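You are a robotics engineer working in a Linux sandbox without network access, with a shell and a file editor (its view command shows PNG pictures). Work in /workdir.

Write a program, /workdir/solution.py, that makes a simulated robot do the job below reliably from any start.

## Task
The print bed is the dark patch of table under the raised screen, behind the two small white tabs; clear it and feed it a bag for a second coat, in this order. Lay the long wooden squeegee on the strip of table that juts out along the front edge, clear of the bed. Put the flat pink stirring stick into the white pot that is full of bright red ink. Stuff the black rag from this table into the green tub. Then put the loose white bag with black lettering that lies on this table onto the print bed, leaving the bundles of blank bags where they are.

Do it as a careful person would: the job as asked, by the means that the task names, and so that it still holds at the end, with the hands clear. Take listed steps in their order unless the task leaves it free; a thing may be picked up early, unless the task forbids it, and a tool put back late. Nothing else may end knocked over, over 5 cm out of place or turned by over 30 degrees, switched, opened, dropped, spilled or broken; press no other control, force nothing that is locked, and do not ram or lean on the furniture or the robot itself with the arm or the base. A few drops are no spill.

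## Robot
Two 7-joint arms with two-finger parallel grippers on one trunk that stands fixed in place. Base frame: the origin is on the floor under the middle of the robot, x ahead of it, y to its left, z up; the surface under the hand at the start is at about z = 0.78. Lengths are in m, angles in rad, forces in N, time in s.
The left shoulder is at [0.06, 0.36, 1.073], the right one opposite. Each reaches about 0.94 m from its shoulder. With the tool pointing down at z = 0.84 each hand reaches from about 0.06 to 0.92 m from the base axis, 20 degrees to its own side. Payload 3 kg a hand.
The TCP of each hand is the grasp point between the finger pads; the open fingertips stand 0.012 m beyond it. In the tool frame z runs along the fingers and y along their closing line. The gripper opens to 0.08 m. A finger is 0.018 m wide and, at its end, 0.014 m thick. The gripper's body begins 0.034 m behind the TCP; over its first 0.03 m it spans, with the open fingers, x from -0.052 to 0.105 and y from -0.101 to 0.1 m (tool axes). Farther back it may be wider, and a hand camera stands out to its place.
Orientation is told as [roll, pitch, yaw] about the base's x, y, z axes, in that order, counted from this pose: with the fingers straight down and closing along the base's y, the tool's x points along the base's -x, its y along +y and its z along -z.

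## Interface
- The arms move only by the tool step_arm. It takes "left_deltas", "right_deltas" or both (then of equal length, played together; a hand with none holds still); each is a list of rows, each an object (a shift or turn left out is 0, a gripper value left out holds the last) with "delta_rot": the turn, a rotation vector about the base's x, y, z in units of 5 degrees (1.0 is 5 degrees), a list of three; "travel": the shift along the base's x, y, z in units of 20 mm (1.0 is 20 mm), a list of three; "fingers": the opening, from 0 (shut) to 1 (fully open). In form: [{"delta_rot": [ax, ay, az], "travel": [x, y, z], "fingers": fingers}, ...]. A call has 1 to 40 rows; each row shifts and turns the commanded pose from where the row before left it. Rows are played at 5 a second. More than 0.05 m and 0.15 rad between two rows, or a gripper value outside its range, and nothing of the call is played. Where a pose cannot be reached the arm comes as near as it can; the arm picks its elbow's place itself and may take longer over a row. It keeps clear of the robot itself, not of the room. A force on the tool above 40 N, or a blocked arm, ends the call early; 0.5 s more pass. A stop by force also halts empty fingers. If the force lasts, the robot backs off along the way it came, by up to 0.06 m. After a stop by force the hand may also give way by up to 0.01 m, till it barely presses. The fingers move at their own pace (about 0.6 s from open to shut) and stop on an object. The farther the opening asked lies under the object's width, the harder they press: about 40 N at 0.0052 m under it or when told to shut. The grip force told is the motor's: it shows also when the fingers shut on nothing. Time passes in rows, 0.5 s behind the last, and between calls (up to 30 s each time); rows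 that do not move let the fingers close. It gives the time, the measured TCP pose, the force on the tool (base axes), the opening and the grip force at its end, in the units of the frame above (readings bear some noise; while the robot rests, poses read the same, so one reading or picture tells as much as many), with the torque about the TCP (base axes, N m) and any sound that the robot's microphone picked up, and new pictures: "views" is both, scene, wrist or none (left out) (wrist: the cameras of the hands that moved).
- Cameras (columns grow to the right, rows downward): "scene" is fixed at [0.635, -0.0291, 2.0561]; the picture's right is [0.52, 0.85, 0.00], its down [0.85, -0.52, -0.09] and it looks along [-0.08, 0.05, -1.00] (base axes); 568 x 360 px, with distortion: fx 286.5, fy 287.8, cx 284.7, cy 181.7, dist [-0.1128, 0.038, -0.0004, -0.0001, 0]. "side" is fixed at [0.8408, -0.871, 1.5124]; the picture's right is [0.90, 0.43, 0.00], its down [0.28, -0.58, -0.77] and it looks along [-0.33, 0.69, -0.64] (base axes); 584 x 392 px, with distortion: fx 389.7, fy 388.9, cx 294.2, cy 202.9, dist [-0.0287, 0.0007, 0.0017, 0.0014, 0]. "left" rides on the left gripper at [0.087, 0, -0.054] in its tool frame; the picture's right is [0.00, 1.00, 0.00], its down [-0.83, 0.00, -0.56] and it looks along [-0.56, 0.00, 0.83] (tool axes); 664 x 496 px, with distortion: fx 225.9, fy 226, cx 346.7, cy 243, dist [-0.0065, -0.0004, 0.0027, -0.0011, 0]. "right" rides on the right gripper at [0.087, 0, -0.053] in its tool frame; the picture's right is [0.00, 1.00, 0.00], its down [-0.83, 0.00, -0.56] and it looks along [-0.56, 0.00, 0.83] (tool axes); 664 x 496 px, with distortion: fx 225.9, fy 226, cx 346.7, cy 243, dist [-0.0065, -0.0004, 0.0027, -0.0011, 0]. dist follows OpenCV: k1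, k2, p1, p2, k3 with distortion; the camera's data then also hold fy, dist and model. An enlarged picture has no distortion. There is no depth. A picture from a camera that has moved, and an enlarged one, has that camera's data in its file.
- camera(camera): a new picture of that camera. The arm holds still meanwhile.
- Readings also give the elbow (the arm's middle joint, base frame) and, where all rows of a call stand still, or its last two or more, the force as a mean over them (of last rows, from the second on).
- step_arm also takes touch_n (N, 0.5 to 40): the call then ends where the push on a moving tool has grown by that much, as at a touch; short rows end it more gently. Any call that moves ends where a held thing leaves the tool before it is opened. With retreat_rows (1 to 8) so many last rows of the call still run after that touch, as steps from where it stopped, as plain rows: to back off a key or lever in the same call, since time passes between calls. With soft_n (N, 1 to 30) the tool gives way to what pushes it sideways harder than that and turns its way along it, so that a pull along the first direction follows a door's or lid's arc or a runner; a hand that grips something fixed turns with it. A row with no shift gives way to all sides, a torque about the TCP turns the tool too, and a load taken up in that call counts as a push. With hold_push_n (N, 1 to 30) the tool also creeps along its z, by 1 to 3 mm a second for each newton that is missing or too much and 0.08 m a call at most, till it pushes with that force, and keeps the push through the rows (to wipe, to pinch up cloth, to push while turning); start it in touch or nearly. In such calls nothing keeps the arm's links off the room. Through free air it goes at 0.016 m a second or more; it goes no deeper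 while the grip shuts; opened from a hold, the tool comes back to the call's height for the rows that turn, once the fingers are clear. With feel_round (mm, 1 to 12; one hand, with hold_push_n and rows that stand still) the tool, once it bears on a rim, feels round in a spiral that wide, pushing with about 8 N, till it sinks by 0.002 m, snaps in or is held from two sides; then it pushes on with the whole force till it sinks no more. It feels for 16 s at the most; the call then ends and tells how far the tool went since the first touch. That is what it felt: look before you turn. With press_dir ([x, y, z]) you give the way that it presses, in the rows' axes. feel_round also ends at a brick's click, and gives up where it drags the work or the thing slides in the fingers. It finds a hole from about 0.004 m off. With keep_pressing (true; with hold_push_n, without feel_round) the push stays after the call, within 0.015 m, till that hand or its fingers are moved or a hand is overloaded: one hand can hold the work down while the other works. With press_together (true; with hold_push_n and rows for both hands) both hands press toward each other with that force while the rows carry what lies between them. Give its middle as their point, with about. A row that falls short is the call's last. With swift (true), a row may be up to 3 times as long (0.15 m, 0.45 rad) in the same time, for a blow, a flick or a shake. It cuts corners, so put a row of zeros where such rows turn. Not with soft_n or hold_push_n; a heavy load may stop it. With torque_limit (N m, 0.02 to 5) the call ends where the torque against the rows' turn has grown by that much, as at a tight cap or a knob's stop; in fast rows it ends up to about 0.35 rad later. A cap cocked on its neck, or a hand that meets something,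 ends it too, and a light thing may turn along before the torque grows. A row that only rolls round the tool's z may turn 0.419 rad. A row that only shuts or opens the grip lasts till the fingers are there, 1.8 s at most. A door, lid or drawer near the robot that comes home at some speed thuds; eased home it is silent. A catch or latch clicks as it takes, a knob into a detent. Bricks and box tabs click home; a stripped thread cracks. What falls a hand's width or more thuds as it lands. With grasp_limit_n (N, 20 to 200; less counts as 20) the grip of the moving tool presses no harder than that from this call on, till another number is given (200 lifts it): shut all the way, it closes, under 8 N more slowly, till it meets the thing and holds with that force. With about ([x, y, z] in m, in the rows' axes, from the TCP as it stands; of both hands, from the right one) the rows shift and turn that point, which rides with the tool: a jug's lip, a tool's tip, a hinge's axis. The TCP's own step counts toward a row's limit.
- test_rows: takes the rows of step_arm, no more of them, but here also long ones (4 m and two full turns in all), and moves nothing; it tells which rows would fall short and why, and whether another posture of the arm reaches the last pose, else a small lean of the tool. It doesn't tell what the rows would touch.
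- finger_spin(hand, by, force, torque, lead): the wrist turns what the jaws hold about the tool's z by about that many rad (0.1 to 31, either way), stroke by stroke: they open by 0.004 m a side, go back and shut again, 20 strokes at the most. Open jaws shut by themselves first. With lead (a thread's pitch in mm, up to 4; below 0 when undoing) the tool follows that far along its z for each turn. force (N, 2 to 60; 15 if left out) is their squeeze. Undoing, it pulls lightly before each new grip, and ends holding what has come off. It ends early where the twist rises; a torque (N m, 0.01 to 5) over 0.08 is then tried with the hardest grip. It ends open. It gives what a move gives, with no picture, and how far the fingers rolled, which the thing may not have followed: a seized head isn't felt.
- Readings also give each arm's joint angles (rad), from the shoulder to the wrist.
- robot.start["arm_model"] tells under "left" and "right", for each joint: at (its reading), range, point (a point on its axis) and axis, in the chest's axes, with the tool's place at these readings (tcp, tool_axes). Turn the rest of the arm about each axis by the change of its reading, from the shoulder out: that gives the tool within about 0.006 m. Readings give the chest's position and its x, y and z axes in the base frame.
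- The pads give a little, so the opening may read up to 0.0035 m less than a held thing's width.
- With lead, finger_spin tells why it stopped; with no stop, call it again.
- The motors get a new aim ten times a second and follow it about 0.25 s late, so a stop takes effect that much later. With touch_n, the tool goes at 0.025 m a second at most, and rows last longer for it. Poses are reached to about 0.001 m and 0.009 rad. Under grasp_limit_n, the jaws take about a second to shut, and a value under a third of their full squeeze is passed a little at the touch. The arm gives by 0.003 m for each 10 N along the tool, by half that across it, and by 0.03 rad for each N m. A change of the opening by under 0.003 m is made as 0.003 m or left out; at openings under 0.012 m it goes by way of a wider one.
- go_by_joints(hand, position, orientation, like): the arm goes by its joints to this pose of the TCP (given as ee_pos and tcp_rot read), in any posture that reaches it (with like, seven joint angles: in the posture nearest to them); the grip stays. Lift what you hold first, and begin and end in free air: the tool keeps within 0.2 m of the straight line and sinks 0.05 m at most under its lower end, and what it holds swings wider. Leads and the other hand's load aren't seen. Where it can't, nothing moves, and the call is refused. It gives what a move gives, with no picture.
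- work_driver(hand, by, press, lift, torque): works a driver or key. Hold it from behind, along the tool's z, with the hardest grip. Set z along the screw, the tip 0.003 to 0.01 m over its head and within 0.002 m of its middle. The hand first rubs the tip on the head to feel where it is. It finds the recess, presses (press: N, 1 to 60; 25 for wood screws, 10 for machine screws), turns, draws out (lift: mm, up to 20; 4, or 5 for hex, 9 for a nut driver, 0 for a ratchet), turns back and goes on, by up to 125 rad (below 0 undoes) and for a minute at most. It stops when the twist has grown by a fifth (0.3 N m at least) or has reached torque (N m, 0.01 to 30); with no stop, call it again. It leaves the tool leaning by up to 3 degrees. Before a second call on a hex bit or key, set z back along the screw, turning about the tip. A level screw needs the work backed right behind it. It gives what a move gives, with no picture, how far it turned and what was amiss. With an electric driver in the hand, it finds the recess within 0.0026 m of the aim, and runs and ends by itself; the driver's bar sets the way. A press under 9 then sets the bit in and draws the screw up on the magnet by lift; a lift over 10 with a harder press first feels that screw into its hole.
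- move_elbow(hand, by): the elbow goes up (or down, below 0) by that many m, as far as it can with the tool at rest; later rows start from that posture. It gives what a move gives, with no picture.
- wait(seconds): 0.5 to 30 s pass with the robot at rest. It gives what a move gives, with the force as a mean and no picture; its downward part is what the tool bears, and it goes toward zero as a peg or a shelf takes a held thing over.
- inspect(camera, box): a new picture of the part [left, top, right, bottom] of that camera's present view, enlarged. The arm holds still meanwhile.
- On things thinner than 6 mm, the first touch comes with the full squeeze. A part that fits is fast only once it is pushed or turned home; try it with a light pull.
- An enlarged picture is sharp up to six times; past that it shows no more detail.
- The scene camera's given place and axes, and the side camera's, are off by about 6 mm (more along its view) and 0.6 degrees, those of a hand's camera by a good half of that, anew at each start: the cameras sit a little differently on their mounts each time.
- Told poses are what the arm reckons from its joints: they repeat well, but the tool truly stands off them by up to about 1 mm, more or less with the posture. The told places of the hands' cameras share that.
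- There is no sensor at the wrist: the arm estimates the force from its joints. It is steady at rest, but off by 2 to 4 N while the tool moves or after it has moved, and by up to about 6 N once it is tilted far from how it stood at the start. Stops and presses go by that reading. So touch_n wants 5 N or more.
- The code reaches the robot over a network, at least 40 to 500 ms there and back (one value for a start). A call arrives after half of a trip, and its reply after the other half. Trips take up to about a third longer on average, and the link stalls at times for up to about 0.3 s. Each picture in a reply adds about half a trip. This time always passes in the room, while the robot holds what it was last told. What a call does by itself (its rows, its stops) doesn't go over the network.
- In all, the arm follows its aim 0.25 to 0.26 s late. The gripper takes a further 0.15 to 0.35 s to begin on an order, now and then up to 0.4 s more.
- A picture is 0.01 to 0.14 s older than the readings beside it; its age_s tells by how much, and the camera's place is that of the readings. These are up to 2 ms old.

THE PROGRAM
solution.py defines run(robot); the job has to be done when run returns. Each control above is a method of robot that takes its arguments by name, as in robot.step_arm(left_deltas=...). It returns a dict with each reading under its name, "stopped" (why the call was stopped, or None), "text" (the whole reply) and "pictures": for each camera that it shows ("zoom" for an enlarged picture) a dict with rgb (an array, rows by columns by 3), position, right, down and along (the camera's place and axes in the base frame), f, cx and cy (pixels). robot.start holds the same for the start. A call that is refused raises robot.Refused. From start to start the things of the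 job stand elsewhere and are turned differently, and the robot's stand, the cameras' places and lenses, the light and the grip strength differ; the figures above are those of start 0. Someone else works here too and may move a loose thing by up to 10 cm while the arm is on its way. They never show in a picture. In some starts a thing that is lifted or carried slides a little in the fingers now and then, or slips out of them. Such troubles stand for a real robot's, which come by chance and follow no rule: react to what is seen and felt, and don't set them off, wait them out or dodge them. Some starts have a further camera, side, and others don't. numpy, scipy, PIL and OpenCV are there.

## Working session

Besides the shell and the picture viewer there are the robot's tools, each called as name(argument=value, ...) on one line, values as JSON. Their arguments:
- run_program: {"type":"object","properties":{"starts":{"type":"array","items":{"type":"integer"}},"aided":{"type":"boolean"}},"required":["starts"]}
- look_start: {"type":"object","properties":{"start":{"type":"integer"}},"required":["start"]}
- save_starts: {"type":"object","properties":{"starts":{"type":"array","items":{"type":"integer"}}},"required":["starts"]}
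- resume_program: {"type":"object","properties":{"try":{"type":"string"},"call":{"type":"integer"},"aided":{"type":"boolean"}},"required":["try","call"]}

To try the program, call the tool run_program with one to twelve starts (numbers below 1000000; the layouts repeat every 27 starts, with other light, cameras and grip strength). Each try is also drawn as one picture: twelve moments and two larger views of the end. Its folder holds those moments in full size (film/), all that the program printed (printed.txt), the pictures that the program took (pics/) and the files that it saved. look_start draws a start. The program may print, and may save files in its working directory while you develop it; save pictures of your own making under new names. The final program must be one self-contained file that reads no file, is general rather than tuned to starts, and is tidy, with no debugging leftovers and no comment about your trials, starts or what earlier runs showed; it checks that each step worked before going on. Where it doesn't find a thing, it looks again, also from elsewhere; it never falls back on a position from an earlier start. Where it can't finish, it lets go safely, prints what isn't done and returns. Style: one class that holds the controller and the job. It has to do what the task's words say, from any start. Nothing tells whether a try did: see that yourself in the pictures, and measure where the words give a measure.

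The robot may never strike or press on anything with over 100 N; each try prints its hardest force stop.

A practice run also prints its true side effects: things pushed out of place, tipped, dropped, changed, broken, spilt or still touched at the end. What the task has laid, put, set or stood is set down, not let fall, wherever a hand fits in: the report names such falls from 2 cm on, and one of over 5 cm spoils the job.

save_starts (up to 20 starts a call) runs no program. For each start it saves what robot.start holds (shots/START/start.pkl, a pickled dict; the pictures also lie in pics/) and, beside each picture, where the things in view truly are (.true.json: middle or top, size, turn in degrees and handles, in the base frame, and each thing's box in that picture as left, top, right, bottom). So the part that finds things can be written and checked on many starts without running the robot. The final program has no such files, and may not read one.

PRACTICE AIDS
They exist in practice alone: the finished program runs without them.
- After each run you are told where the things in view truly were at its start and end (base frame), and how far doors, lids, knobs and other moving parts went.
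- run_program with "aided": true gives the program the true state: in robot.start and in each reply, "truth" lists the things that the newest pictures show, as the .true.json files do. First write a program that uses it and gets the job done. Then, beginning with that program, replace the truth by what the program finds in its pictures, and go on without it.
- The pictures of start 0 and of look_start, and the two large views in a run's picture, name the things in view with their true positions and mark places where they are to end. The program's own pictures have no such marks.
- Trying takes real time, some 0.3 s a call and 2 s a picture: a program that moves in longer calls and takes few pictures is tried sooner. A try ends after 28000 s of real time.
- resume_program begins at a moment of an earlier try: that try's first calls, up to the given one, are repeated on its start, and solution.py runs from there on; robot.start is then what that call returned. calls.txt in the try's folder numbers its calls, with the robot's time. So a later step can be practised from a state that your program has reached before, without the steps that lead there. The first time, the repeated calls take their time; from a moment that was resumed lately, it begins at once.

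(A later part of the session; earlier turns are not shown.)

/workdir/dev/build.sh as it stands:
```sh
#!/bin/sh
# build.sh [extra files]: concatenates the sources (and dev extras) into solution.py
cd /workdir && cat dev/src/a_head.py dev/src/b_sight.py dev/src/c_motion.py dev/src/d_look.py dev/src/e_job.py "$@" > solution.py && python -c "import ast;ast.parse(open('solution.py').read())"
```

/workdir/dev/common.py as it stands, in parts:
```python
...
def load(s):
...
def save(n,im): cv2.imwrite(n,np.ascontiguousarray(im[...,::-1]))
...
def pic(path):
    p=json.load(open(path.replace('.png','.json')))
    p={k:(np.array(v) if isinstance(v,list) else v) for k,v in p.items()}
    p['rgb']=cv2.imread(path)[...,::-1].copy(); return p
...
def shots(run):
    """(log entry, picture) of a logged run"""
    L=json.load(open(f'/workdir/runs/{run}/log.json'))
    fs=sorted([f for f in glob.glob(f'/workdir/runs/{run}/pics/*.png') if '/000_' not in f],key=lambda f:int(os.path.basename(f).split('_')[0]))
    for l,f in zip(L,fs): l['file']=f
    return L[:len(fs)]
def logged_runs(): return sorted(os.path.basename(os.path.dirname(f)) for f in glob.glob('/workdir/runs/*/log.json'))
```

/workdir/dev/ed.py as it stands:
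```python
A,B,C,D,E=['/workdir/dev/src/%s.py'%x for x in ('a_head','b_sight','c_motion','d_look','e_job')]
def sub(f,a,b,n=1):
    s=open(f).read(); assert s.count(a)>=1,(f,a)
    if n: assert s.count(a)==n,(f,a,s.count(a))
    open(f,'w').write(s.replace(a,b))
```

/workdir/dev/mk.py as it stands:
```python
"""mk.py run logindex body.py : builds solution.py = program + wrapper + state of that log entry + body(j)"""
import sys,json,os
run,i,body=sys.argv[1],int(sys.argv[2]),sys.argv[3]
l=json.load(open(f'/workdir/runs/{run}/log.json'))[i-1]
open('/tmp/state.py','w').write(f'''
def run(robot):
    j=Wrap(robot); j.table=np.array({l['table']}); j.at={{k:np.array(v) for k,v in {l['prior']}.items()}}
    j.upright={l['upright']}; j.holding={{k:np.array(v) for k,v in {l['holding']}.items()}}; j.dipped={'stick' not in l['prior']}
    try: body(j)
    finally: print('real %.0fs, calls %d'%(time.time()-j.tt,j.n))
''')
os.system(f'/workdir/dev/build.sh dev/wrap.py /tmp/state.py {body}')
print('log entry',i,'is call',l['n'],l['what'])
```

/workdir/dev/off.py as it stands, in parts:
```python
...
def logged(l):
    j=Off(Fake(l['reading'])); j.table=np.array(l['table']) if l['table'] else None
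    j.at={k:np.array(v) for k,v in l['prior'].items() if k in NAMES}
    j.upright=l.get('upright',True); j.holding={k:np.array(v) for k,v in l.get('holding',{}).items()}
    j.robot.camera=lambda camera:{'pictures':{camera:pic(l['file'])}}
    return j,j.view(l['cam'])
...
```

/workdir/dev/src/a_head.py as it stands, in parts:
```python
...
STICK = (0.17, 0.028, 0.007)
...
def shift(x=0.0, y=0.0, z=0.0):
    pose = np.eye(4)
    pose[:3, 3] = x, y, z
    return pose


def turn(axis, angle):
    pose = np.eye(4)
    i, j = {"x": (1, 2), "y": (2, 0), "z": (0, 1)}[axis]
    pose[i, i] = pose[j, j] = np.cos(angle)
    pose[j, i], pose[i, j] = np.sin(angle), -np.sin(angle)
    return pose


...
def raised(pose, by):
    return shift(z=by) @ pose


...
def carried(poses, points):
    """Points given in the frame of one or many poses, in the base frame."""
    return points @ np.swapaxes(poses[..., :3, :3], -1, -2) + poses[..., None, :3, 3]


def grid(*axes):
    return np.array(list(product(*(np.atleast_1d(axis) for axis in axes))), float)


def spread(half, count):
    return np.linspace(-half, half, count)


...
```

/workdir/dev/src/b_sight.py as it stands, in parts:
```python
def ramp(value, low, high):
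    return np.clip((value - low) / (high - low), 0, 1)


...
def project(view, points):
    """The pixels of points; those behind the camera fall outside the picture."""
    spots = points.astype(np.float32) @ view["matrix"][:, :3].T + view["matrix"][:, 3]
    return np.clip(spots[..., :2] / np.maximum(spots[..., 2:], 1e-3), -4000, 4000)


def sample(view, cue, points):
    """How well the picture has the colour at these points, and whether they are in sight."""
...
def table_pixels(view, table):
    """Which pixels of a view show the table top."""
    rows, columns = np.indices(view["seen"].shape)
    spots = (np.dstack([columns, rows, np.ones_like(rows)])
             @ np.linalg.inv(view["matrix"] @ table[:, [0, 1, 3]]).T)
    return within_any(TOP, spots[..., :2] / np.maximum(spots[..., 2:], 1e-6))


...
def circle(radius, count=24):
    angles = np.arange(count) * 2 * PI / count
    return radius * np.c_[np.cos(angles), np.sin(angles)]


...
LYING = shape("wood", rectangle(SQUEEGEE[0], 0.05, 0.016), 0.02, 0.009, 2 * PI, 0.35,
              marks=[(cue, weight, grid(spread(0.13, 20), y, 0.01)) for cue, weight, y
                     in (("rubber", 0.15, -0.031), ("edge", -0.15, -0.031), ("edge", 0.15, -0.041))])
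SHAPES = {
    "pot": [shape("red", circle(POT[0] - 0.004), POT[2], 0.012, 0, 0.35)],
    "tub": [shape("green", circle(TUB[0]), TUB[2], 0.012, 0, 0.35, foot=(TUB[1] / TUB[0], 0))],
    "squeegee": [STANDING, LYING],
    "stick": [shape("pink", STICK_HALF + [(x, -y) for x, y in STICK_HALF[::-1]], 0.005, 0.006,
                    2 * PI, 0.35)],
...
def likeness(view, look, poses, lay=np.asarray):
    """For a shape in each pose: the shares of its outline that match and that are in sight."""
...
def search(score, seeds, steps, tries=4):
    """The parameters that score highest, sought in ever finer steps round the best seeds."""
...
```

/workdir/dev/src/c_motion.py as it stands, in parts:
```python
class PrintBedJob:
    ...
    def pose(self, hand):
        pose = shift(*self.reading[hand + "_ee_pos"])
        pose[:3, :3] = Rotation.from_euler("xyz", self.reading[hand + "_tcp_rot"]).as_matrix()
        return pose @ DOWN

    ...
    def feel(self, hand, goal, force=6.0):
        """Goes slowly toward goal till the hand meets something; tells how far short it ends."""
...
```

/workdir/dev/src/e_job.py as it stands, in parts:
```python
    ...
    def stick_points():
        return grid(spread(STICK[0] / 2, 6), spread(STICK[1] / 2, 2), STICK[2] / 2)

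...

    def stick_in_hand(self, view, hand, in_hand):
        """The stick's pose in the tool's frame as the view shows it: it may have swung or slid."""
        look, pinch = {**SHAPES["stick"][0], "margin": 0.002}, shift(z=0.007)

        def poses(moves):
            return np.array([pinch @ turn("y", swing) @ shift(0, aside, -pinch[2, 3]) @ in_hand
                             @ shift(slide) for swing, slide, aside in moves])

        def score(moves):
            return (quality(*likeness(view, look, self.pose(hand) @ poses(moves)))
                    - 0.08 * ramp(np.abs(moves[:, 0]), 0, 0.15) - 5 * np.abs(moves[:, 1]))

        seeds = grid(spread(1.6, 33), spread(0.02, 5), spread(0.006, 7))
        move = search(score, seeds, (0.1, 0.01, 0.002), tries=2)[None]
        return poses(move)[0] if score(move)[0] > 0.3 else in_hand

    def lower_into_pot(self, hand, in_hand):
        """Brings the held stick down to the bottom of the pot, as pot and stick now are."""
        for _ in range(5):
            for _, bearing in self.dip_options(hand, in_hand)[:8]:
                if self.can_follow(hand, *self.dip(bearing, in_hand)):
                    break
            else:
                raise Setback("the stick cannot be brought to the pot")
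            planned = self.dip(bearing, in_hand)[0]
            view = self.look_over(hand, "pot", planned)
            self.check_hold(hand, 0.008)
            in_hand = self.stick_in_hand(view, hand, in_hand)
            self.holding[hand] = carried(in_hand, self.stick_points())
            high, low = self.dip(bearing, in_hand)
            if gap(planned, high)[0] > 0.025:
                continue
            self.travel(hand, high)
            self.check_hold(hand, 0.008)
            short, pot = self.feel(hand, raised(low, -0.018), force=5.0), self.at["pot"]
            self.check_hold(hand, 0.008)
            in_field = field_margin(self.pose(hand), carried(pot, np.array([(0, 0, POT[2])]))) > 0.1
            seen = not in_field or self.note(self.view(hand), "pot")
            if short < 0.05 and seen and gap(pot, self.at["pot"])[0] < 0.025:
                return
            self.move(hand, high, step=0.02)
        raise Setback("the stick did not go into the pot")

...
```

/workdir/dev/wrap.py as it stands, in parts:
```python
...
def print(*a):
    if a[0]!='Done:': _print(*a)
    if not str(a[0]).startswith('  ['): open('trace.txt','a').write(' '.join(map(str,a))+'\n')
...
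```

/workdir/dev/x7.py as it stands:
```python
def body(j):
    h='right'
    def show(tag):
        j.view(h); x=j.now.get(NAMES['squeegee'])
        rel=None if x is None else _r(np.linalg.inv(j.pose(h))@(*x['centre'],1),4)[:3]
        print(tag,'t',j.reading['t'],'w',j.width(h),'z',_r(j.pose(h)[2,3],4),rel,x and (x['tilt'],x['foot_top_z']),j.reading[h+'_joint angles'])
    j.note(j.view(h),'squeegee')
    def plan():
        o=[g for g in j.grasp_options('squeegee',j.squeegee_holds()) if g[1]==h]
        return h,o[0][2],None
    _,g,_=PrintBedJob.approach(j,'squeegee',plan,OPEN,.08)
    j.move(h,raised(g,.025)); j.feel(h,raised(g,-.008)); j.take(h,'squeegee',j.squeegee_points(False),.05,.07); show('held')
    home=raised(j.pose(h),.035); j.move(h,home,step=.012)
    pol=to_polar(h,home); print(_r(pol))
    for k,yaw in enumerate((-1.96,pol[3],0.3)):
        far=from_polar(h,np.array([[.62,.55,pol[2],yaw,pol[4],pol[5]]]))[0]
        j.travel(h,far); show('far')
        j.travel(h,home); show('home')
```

View /workdir/out/m.png

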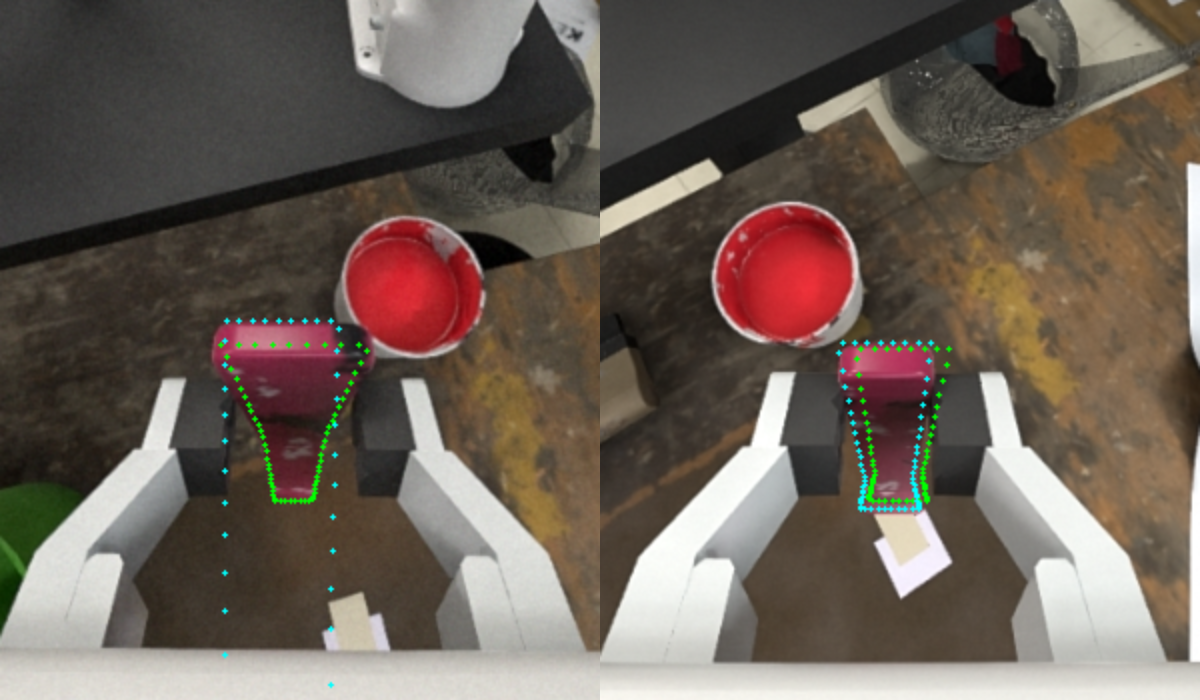

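```bash
cd /workdir/dev; PYTHONPATH=. python - <<'E'
from ed import *
s=open(E).read()
a=s.index("    def stick_in_hand"); b=s.index("    def lower_into_pot")
s=s[:a]+'''    def stick_in_hand(self, view, hand, in_hand):
        """The stick's pose in the tool's frame as the view shows it: it may have swung or slid."""
        look, pinch = {**SHAPES["stick"][0], "margin": 0.003}, shift(z=0.007)
        spine = grid(spread(0.08, 17), 0, STICK[2] / 2)

        def poses(moves):
            return np.array([pinch @ turn("y", swing) @ shift(0, aside, -pinch[2, 3]) @ in_hand
                             @ shift(slide) for swing, slide, aside in moves])

        def score(moves):
            sticks = self.pose(hand) @ poses(moves)
            filled = np.multiply(*sample(view, "pink", carried(sticks, spine))).mean(-1)
            return (likeness(view, look, sticks)[0] + filled
                    - 0.12 * ramp(np.abs(moves[:, 0]), 0, 0.15) - 5 * np.abs(moves[:, 1]))

        seeds = grid(spread(1.6, 33), spread(0.02, 5), spread(0.006, 7))
        move = search(score, seeds, (0.1, 0.01, 0.002), tries=2)[None]
        return poses(move)[0] if score(move)[0] > 0.9 else in_hand

'''+s[b:]
open(E,'w').write(s)
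sub(E,"self.feel(hand, raised(low, -0.018), force=5.0)","self.feel(hand, raised(low, -0.008), force=5.0)")
sub(E,"if short < 0.05 and seen","if short < 0.04 and seen")
E
cat > b2.py <<'E'
"""stick_in_hand on all logged pictures"""
from off import *
for run in logged_runs():
    if run<'021': continue
    for i,l in enumerate(shots(run)):
        if 'lower_into_pot/look_over' not in l['what'] or not l['holding']: continue
        j,v=logged(l); h=l['cam']; P=j.holding[h]; Q=j.stick_points()
        R=Rotation.align_vectors(P-P.mean(0),Q-Q.mean(0))[0].as_matrix(); ih=np.eye(4); ih[:3,:3]=R; ih[:3,3]=P.mean(0)-R@Q.mean(0)
        x=[x for x in l['truth'] if 'stirrer' in x['name']]
        if not x: continue
        out=[]; pin=shift(z=.007)
        for sl,sw in ((0,0),(.012,0),(-.012,0),(0,.3),(0,-.3),(0,1.2),(0,-1.2)):
            r=j.stick_in_hand(v,h,pin@turn('y',sw)@np.linalg.inv(pin)@ih@shift(sl)); out.append('%3.0f'%(1000*np.linalg.norm((j.pose(h)@r@shift(z=.0035))[:3,3]-x[0]['centre'])))
        f=np.multiply(*sample(v,'pink',carried(j.pose(h)@ih,grid(spread(0.08, 17), 0, STICK[2] / 2)))).mean()
        print(run,i+1,'was %.0f'%(1000*np.linalg.norm((j.pose(h)@ih@shift(z=.0035))[:3,3]-x[0]['centre'])),' '.join(out),'%.2f'%ih[0,3],'fill %.2f'%f)
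E
python b2.py; cd ..; python dev/mk.py 028_start67 8 dev/x7.py
```

```text
021_start10 11 was 5   1   3   2   1   1   1   1 0.05 fill 0.69
021_start11 11 was 2   4   5   5   6  19   6   6 0.05 fill 0.73
021_start21 11 was 5   6  61   6   6  22   6   6 0.05 fill 0.59
021_start26 11 was 3   3   4   3   3  17   3   3 0.05 fill 0.77
022_start31 12 was 1   3   3   5   8   8   8   8 0.05 fill 0.80
022_start32 12 was 1   8   4   5   8  22   8   8 0.05 fill 0.75
022_start33 12 was 2   6   7   8   6   6   6   6 0.05 fill 0.73
022_start35 12 was 4  32  21  16  21  32  32  32 -0.06 fill 0.59
022_start36 15 was 3   6   4  11   9   9   9   9 0.05 fill 0.72
022_start40 14 was 1   3  10   1   9  17  20   9 0.04 fill 0.77
026_start41 11 was 5   5   5  17   5  19   5   5 0.05 fill 0.74
026_start42 11 was 1   4   4   4   4   4   4   4 0.05 fill 0.78
026_start43 26 was 2  21  24  25  21  21  21  21 -0.06 fill 0.59
026_start44 12 was 3   4   4   4   5   5   5   5 0.05 fill 0.73
026_start45 16 was 4   7   6  15   5  18   5   5 0.05 fill 0.62
026_start46 14 was 2   5   5   5   7   5   7   7 0.05 fill 0.68
026_start47 20 was 4   7   8   8   8   8   8   8 0.05 fill 0.66
026_start51 12 was 6   5   7  18   5  21   5   5 0.05 fill 0.72
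028_start49 13 was 10  20  16  28  20  20  20  20 -0.06 fill 0.52
028_start49 19 was 8   9   7  11   8   8   8   8 0.05 fill 0.82
028_start50 12 was 4   7  16   3  21  19  19  19 0.05 fill 0.65
028_start52 11 was 1   5   5  11   6   6   6   6 0.05 fill 0.75
028_start54 11 was 4   7  15  16  15  22   7  90 0.05 fill 0.72
028_start55 11 was 3   4   8   5   7   7   7   7 0.05 fill 0.76
028_start56 11 was 2   5   6   7   6  16   6 110 0.05 fill 0.77
028_start57 12 was 2   7   7  10   7   7   7   7 0.04 fill 0.75
028_start61 20 was 5   5   5   4   4   4   4   4 0.05 fill 0.74
028_start66 11 was 3   9   9   7   9  21   9   9 0.05 fill 0.72
028_start67 11 was 3   4  13   4   9  15   9   9 0.04 fill 0.83
log entry 8 is call 35 lay_squeegee/look_over/glance/view
```

resume_program(try="028_start67", call=35, aided=true)

```text
start 67: the program crashed; ended at 131 s after 27 calls; force stops 0; side effects: none; picture: runs/029_start67/film.png
truly, at the start (base frame, m): long squeegee middle [0.825, 0.03, 0.821], turned 14.0 degrees; table front strip top [0.375, -0.595, 0.78], turned -90.0 degrees; pink ink stirrer middle [0.88, -0.206, 0.783], turned -156.0 degrees; red ink pot middle [0.324, -0.045, 0.828], turned 96.0 degrees; black rag middle [0.759, -0.332, 0.789], its own corners [[0.691, -0.384, 0.78], [0.823, -0.389, 0.78], [0.83, -0.267, 0.78], [0.678, -0.268, 0.784]], 72% lying open; green tub middle [0.484, -0.281, 0.835], turned 131.0 degrees; freshly printed carrier bag middle [0.763, 0.413, 0.812], its own corners [[0.792, 0.755, 0.819], [0.441, 0.33, 0.78], [0.731, 0.08, 0.78], [1.083, 0.495, 0.782]], 100% lying open; print bed top [0.792, -0.143, 0.78], turned -90.0 degrees; lid middle [0.777, -0.566, 1.008], turned 4.0 degrees; large thinner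 bottle middle [0.777, -0.566, 0.896], turned 4.0 degrees; green ink pot middle [0.675, -0.6, 0.828], turned -50.0 degrees; banded bag bundle middle [0.811, 0.506, 0.813], turned -89.0 degrees; banded bag bundle middle [0.814, 0.495, 0.804], turned -88.0 degrees
truly, at the end (base frame, m): long squeegee middle [0.368, -0.553, 0.79], turned -88.0 degrees; table front strip top [0.375, -0.595, 0.78], turned -90.0 degrees; pink ink stirrer middle [0.88, -0.206, 0.783], turned -156.0 degrees; red ink pot middle [0.324, -0.045, 0.828], turned 96.0 degrees; black rag middle [0.759, -0.332, 0.789], its own corners [[0.691, -0.384, 0.78], [0.823, -0.389, 0.78], [0.83, -0.267, 0.78], [0.678, -0.268, 0.784]], 72% lying open; green tub middle [0.484, -0.281, 0.835], turned 131.0 degrees; freshly printed carrier bag middle [0.763, 0.413, 0.812], its own corners [[0.792, 0.755, 0.819], [0.441, 0.33, 0.78], [0.731, 0.08, 0.78], [1.083, 0.495, 0.782]], 100% lying open; print bed top [0.792, -0.143, 0.78], turned -90.0 degrees; black ink pot middle [0.58, -0.745, 0.823], turned 30.0 degrees; green ink pot middle [0.675, -0.6, 0.828], turned -50.0 degrees; large thinner bottle middle [0.777, -0.566, 0.896], turned 4.0 degrees; black ink stirrer middle [0.56, -0.9, 0.783], turned -82.0 degrees; tin lid middle [0.713, -0.799, 0.84], turned 145.0 degrees; tin lid middle [0.714, -0.802, 0.862], turned -121.0 degrees; tin lid middle [0.716, -0.799, 0.851], turned -168.0 degrees; tin lid middle [0.713, -0.799, 0.818], turned 51.0 degrees
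truly, parts that move: printing screen turns from 0 (shut) to 100 (open) degrees: 100 at the start, 100 to 100 on the way, 100 at the end; left wing screw turns from 0 (shut) to 180 (open) degrees: -0 at the start, -0 to -0 on the way, -0 at the end; middle wing screw turns from 0 (shut) to 180 (open) degrees: -0 at the start, -0 to -0 on the way, -0 at the end
  [7 99s 13s] note#3 right squeegee NOT SEEN 
  [12 107s 23s] note#5 right squeegee NOT SEEN 
  [17 115s 33s] note#7 right squeegee NOT SEEN 
  [22 122s 42s] note#9 right squeegee NOT SEEN 
  [27 130s 51s] note#11 right squeegee NOT SEEN 
real 52s, calls 27
Traceback (most recent call last):
  File "solution.py", line 1659, in run
    try: body(j)
         ~~~~^^^
  File "solution.py", line 1671, in body
    _,g,_=PrintBedJob.approach(j,'squeegee',plan,OPEN,.08)
          ~~~~~~~~~~~~~~~~~~~~^^^^^^^^^^^^^^^^^^^^^^^^^^^^
  File "solution.py", line 1033, in approach
    raise Setback(f"the {name} is not seen in the same place twice")
<run_path>.Setback: the squeegee is not seen in the same place twice
```

```bash
cd /workdir/dev; PYTHONPATH=. python - <<'E'
from ed import *
s=open(E).read()
a=s.index("    def stick_in_hand"); b=s.index("    def lower_into_pot")
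s=s[:a]+'''    def stick_in_hand(self, view, hand, in_hand):
        """The stick's pose in the tool's frame as the view shows it: it may have swung or slid."""
        look, pinch = {**SHAPES["stick"][0], "margin": 0.002}, shift(z=0.007)

        def poses(moves):
            return np.array([pinch @ turn("y", swing) @ shift(0, aside, -pinch[2, 3]) @ in_hand
                             @ shift(slide) for swing, slide, aside in moves])

        def score(moves):
            match, sight = likeness(view, look, self.pose(hand) @ poses(moves))
            return (match / np.maximum(sight, 0.7) - 0.08 * ramp(np.abs(moves[:, 0]), 0, 0.15)
                    - 5 * np.abs(moves[:, 1]))

        seeds = grid(spread(1.6, 33), spread(0.02, 5), spread(0.006, 7))
        move = search(score, seeds, (0.1, 0.01, 0.002), tries=2)[None]
        return poses(move)[0] if score(move)[0] > 0.35 else in_hand

'''+s[b:]
open(E,'w').write(s)
E
python b2.py; python s1.py squeegee 2 664 029_start67:2,3
```

```text
021_start10 11 was 5   2   3  18   2   2   2   2 0.05 fill 0.69
021_start11 11 was 2   3   3   5   4   4   4   4 0.05 fill 0.73
021_start21 11 was 5   5   2  10   8   8   8   8 0.05 fill 0.59
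021_start26 11 was 3   4   4   9   4   4   4   4 0.05 fill 0.77
022_start31 12 was 1   3   3   2   3   3   3   3 0.05 fill 0.80
022_start32 12 was 1   6  10   5   6   6   6   6 0.05 fill 0.75
022_start33 12 was 2   4   4   4   4   4   4   4 0.05 fill 0.73
022_start35 12 was 4   5   4  16  20  20  74  74 -0.06 fill 0.59
022_start36 15 was 3   5   5   9   6   6   6   6 0.05 fill 0.72
022_start40 14 was 1   2  32   2   4  16   4   4 0.04 fill 0.77
026_start41 11 was 5   2   3   2   2   2   2   2 0.05 fill 0.74
026_start42 11 was 1   4   4   4   4   4   4   4 0.05 fill 0.78
026_start43 26 was 2   6  10  14  21  20  77  76 -0.06 fill 0.59
026_start44 12 was 3   3   9   3   3   3   3   3 0.05 fill 0.73
026_start45 16 was 4   3   3  10   3   3   3   3 0.05 fill 0.62
026_start46 14 was 2   1   2   9   2   2   2   2 0.05 fill 0.68
026_start47 20 was 4   4   4   4   4   4   4   4 0.05 fill 0.66
026_start51 12 was 6   5   5   5   8   8   8   8 0.05 fill 0.72
028_start49 13 was 10  10   3  22  18  23  67  72 -0.06 fill 0.52
028_start49 19 was 8   4   5   4   5   5   5   5 0.05 fill 0.82
028_start50 12 was 4   3  16   3  13  13  13  13 0.05 fill 0.65
028_start52 11 was 1   6   6   8   6   6   6   6 0.05 fill 0.75
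028_start54 11 was 4   4   4  13   4   4   4   4 0.05 fill 0.72
028_start55 11 was 3   4  10   4   4   4   4   4 0.05 fill 0.76
028_start56 11 was 2   5  14   5   6   6   6   6 0.05 fill 0.77
028_start57 12 was 2   8   8   9   9   9   9   9 0.04 fill 0.75
028_start61 20 was 5   5   5   7   5   5   5   5 0.05 fill 0.74
028_start66 11 was 3   4   4   4   5   5   5   5 0.05 fill 0.72
028_start67 11 was 3   3  16   6  10  10  10  10 0.04 fill 0.83Traceback (most recent call last):
  File "/workdir/dev/s1.py", line 17, in <module>
    cv2.putText(im,'%s #%d %s %s'%(run[4:],i,l['what'].split('/')[-3],txt),(5,22),0,0.7,(255,255,0),2)
                                             ~~~~~~~~~~~~~~~~~~~~^^^^
IndexError: list index out of range
```

View /workdir/out/m.png

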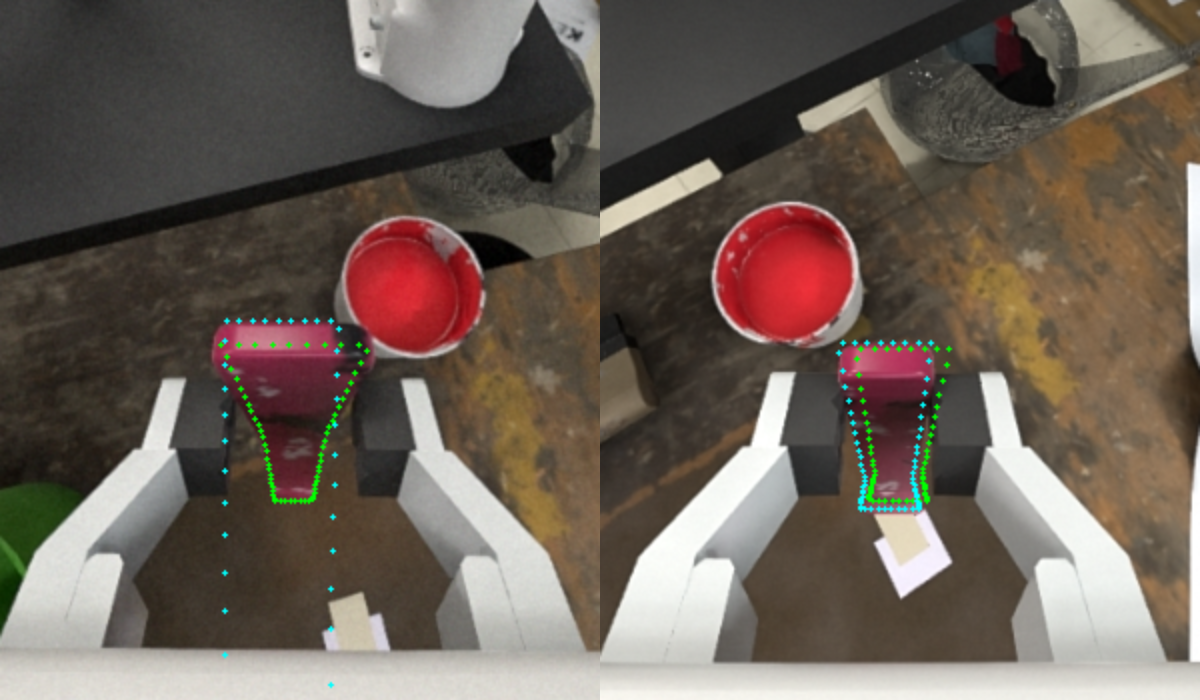

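```bash
cd /workdir/dev; sed -i "s/l\['what'\].split('\/')\[-3\]/l['what'][-22:]/" s1.py; python s1.py squeegee 2 664 029_start67:2,3; cat > /tmp/d67.py <<'E'
import sys; sys.path.insert(0,'/workdir/dev')
from off import *
l=shots('029_start67')[2]; j,v=logged(l)
print(likeness(v,LYING,j.at['squeegee'][None]))
im=cv2.imread('/workdir/out/m.png'); w=np.uint8(255*v['wood']*table_pixels(v,j.table)*v['seen'])
cv2.imwrite('/workdir/out/m.png',np.hstack([im,cv2.resize(np.dstack([w]*3),(664,498))]))
E
python /tmp/d67.py
```

```text
(array([0.4859238], dtype=float32), array([0.703125]))
```

View /workdir/out/m.png

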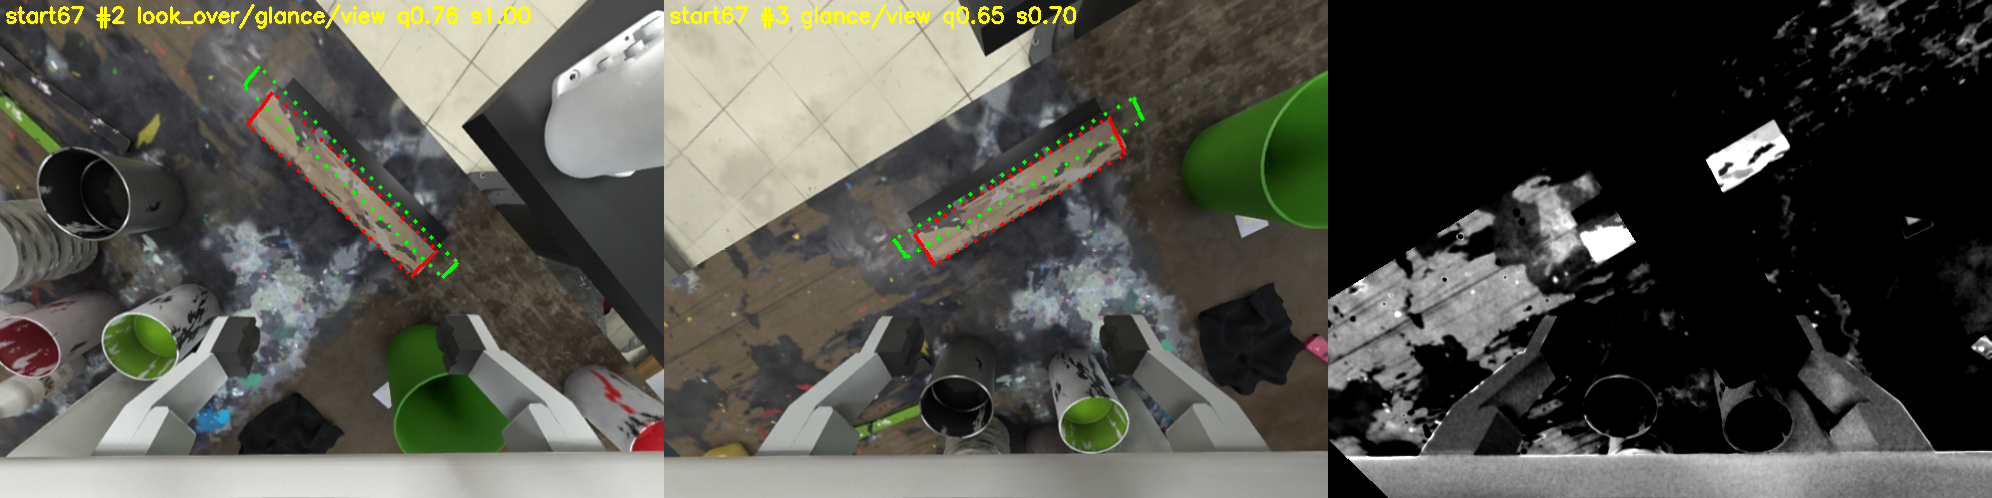

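```bash
cd /workdir/dev; ls ../runs/029_start67/pics/*.png; cat ../runs/029_start67/trace.txt | cut -c1-150 | head; cat > /tmp/d67.py <<'E'
import sys; sys.path.insert(0,'/workdir/dev')
from off import *
L=json.load(open('/workdir/runs/029_start67/log.json'))
fs=sorted(glob.glob('/workdir/runs/029_start67/pics/*.png'))[-len(L):]
l=L[2]; l['file']=fs[2]; j,v=logged(l); print(fs[2])
print(likeness(v,LYING,j.at['squeegee'][None]))
im=pic(fs[2])['rgb']; w=np.uint8(255*v['wood']*table_pixels(v,j.table)*v['seen'])
for u in project(v,carried(j.at['squeegee'],LYING['points'])): cv2.circle(im,(int(u[0]),int(u[1])),2,(255,0,0),-1)
save('/workdir/out/m.png',np.hstack([im,np.dstack([w]*3)]))
E
python /tmp/d67.py
```

```text
../runs/029_start67/pics/047_right.png
../runs/029_start67/pics/048_right.png
../runs/029_start67/pics/052_right.png
../runs/029_start67/pics/056_right.png
../runs/029_start67/pics/059_right.png
../runs/029_start67/pics/062_right.png
../runs/029_start67/pics/065_right.png
../runs/029_start67/pics/068_right.png
../runs/029_start67/pics/071_right.png
../runs/029_start67/pics/074_right.png
../runs/029_start67/pics/077_right.png
../runs/029_start67/pics/080_right.png
  [1 89s 1s] note#1 right squeegee   moved 0.013 1 err [-0.001, -0.003] 0.4 lying
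  [4 94s 7s] note#2 right squeegee   moved 0.002 0 err [-0.003, -0.002] 0.4 lying
  [6 99s 12s] joints right [-0.56, -0.126, 0.009, 2.8, -0.052, 0.511, 1.021]
  [7 99s 13s] note#3 right squeegee NOT SEEN 
  [10 103s 18s] note#4 right squeegee   moved 0.000 0 err [-0.002, -0.002] 0.4 lying
  [12 107s 23s] note#5 right squeegee NOT SEEN 
  [15 111s 28s] note#6 right squeegee   moved 0.000 0 err [-0.002, -0.002] 0.3 lying
  [17 115s 33s] note#7 right squeegee NOT SEEN 
  [20 119s 38s] note#8 right squeegee   moved 0.001 0 err [-0.002, -0.001] 0.3 lying
  [22 122s 42s] note#9 right squeegee NOT SEEN 
/workdir/runs/029_start67/pics/056_right.png
(array([0.11167374], dtype=float32), array([0.75]))
```

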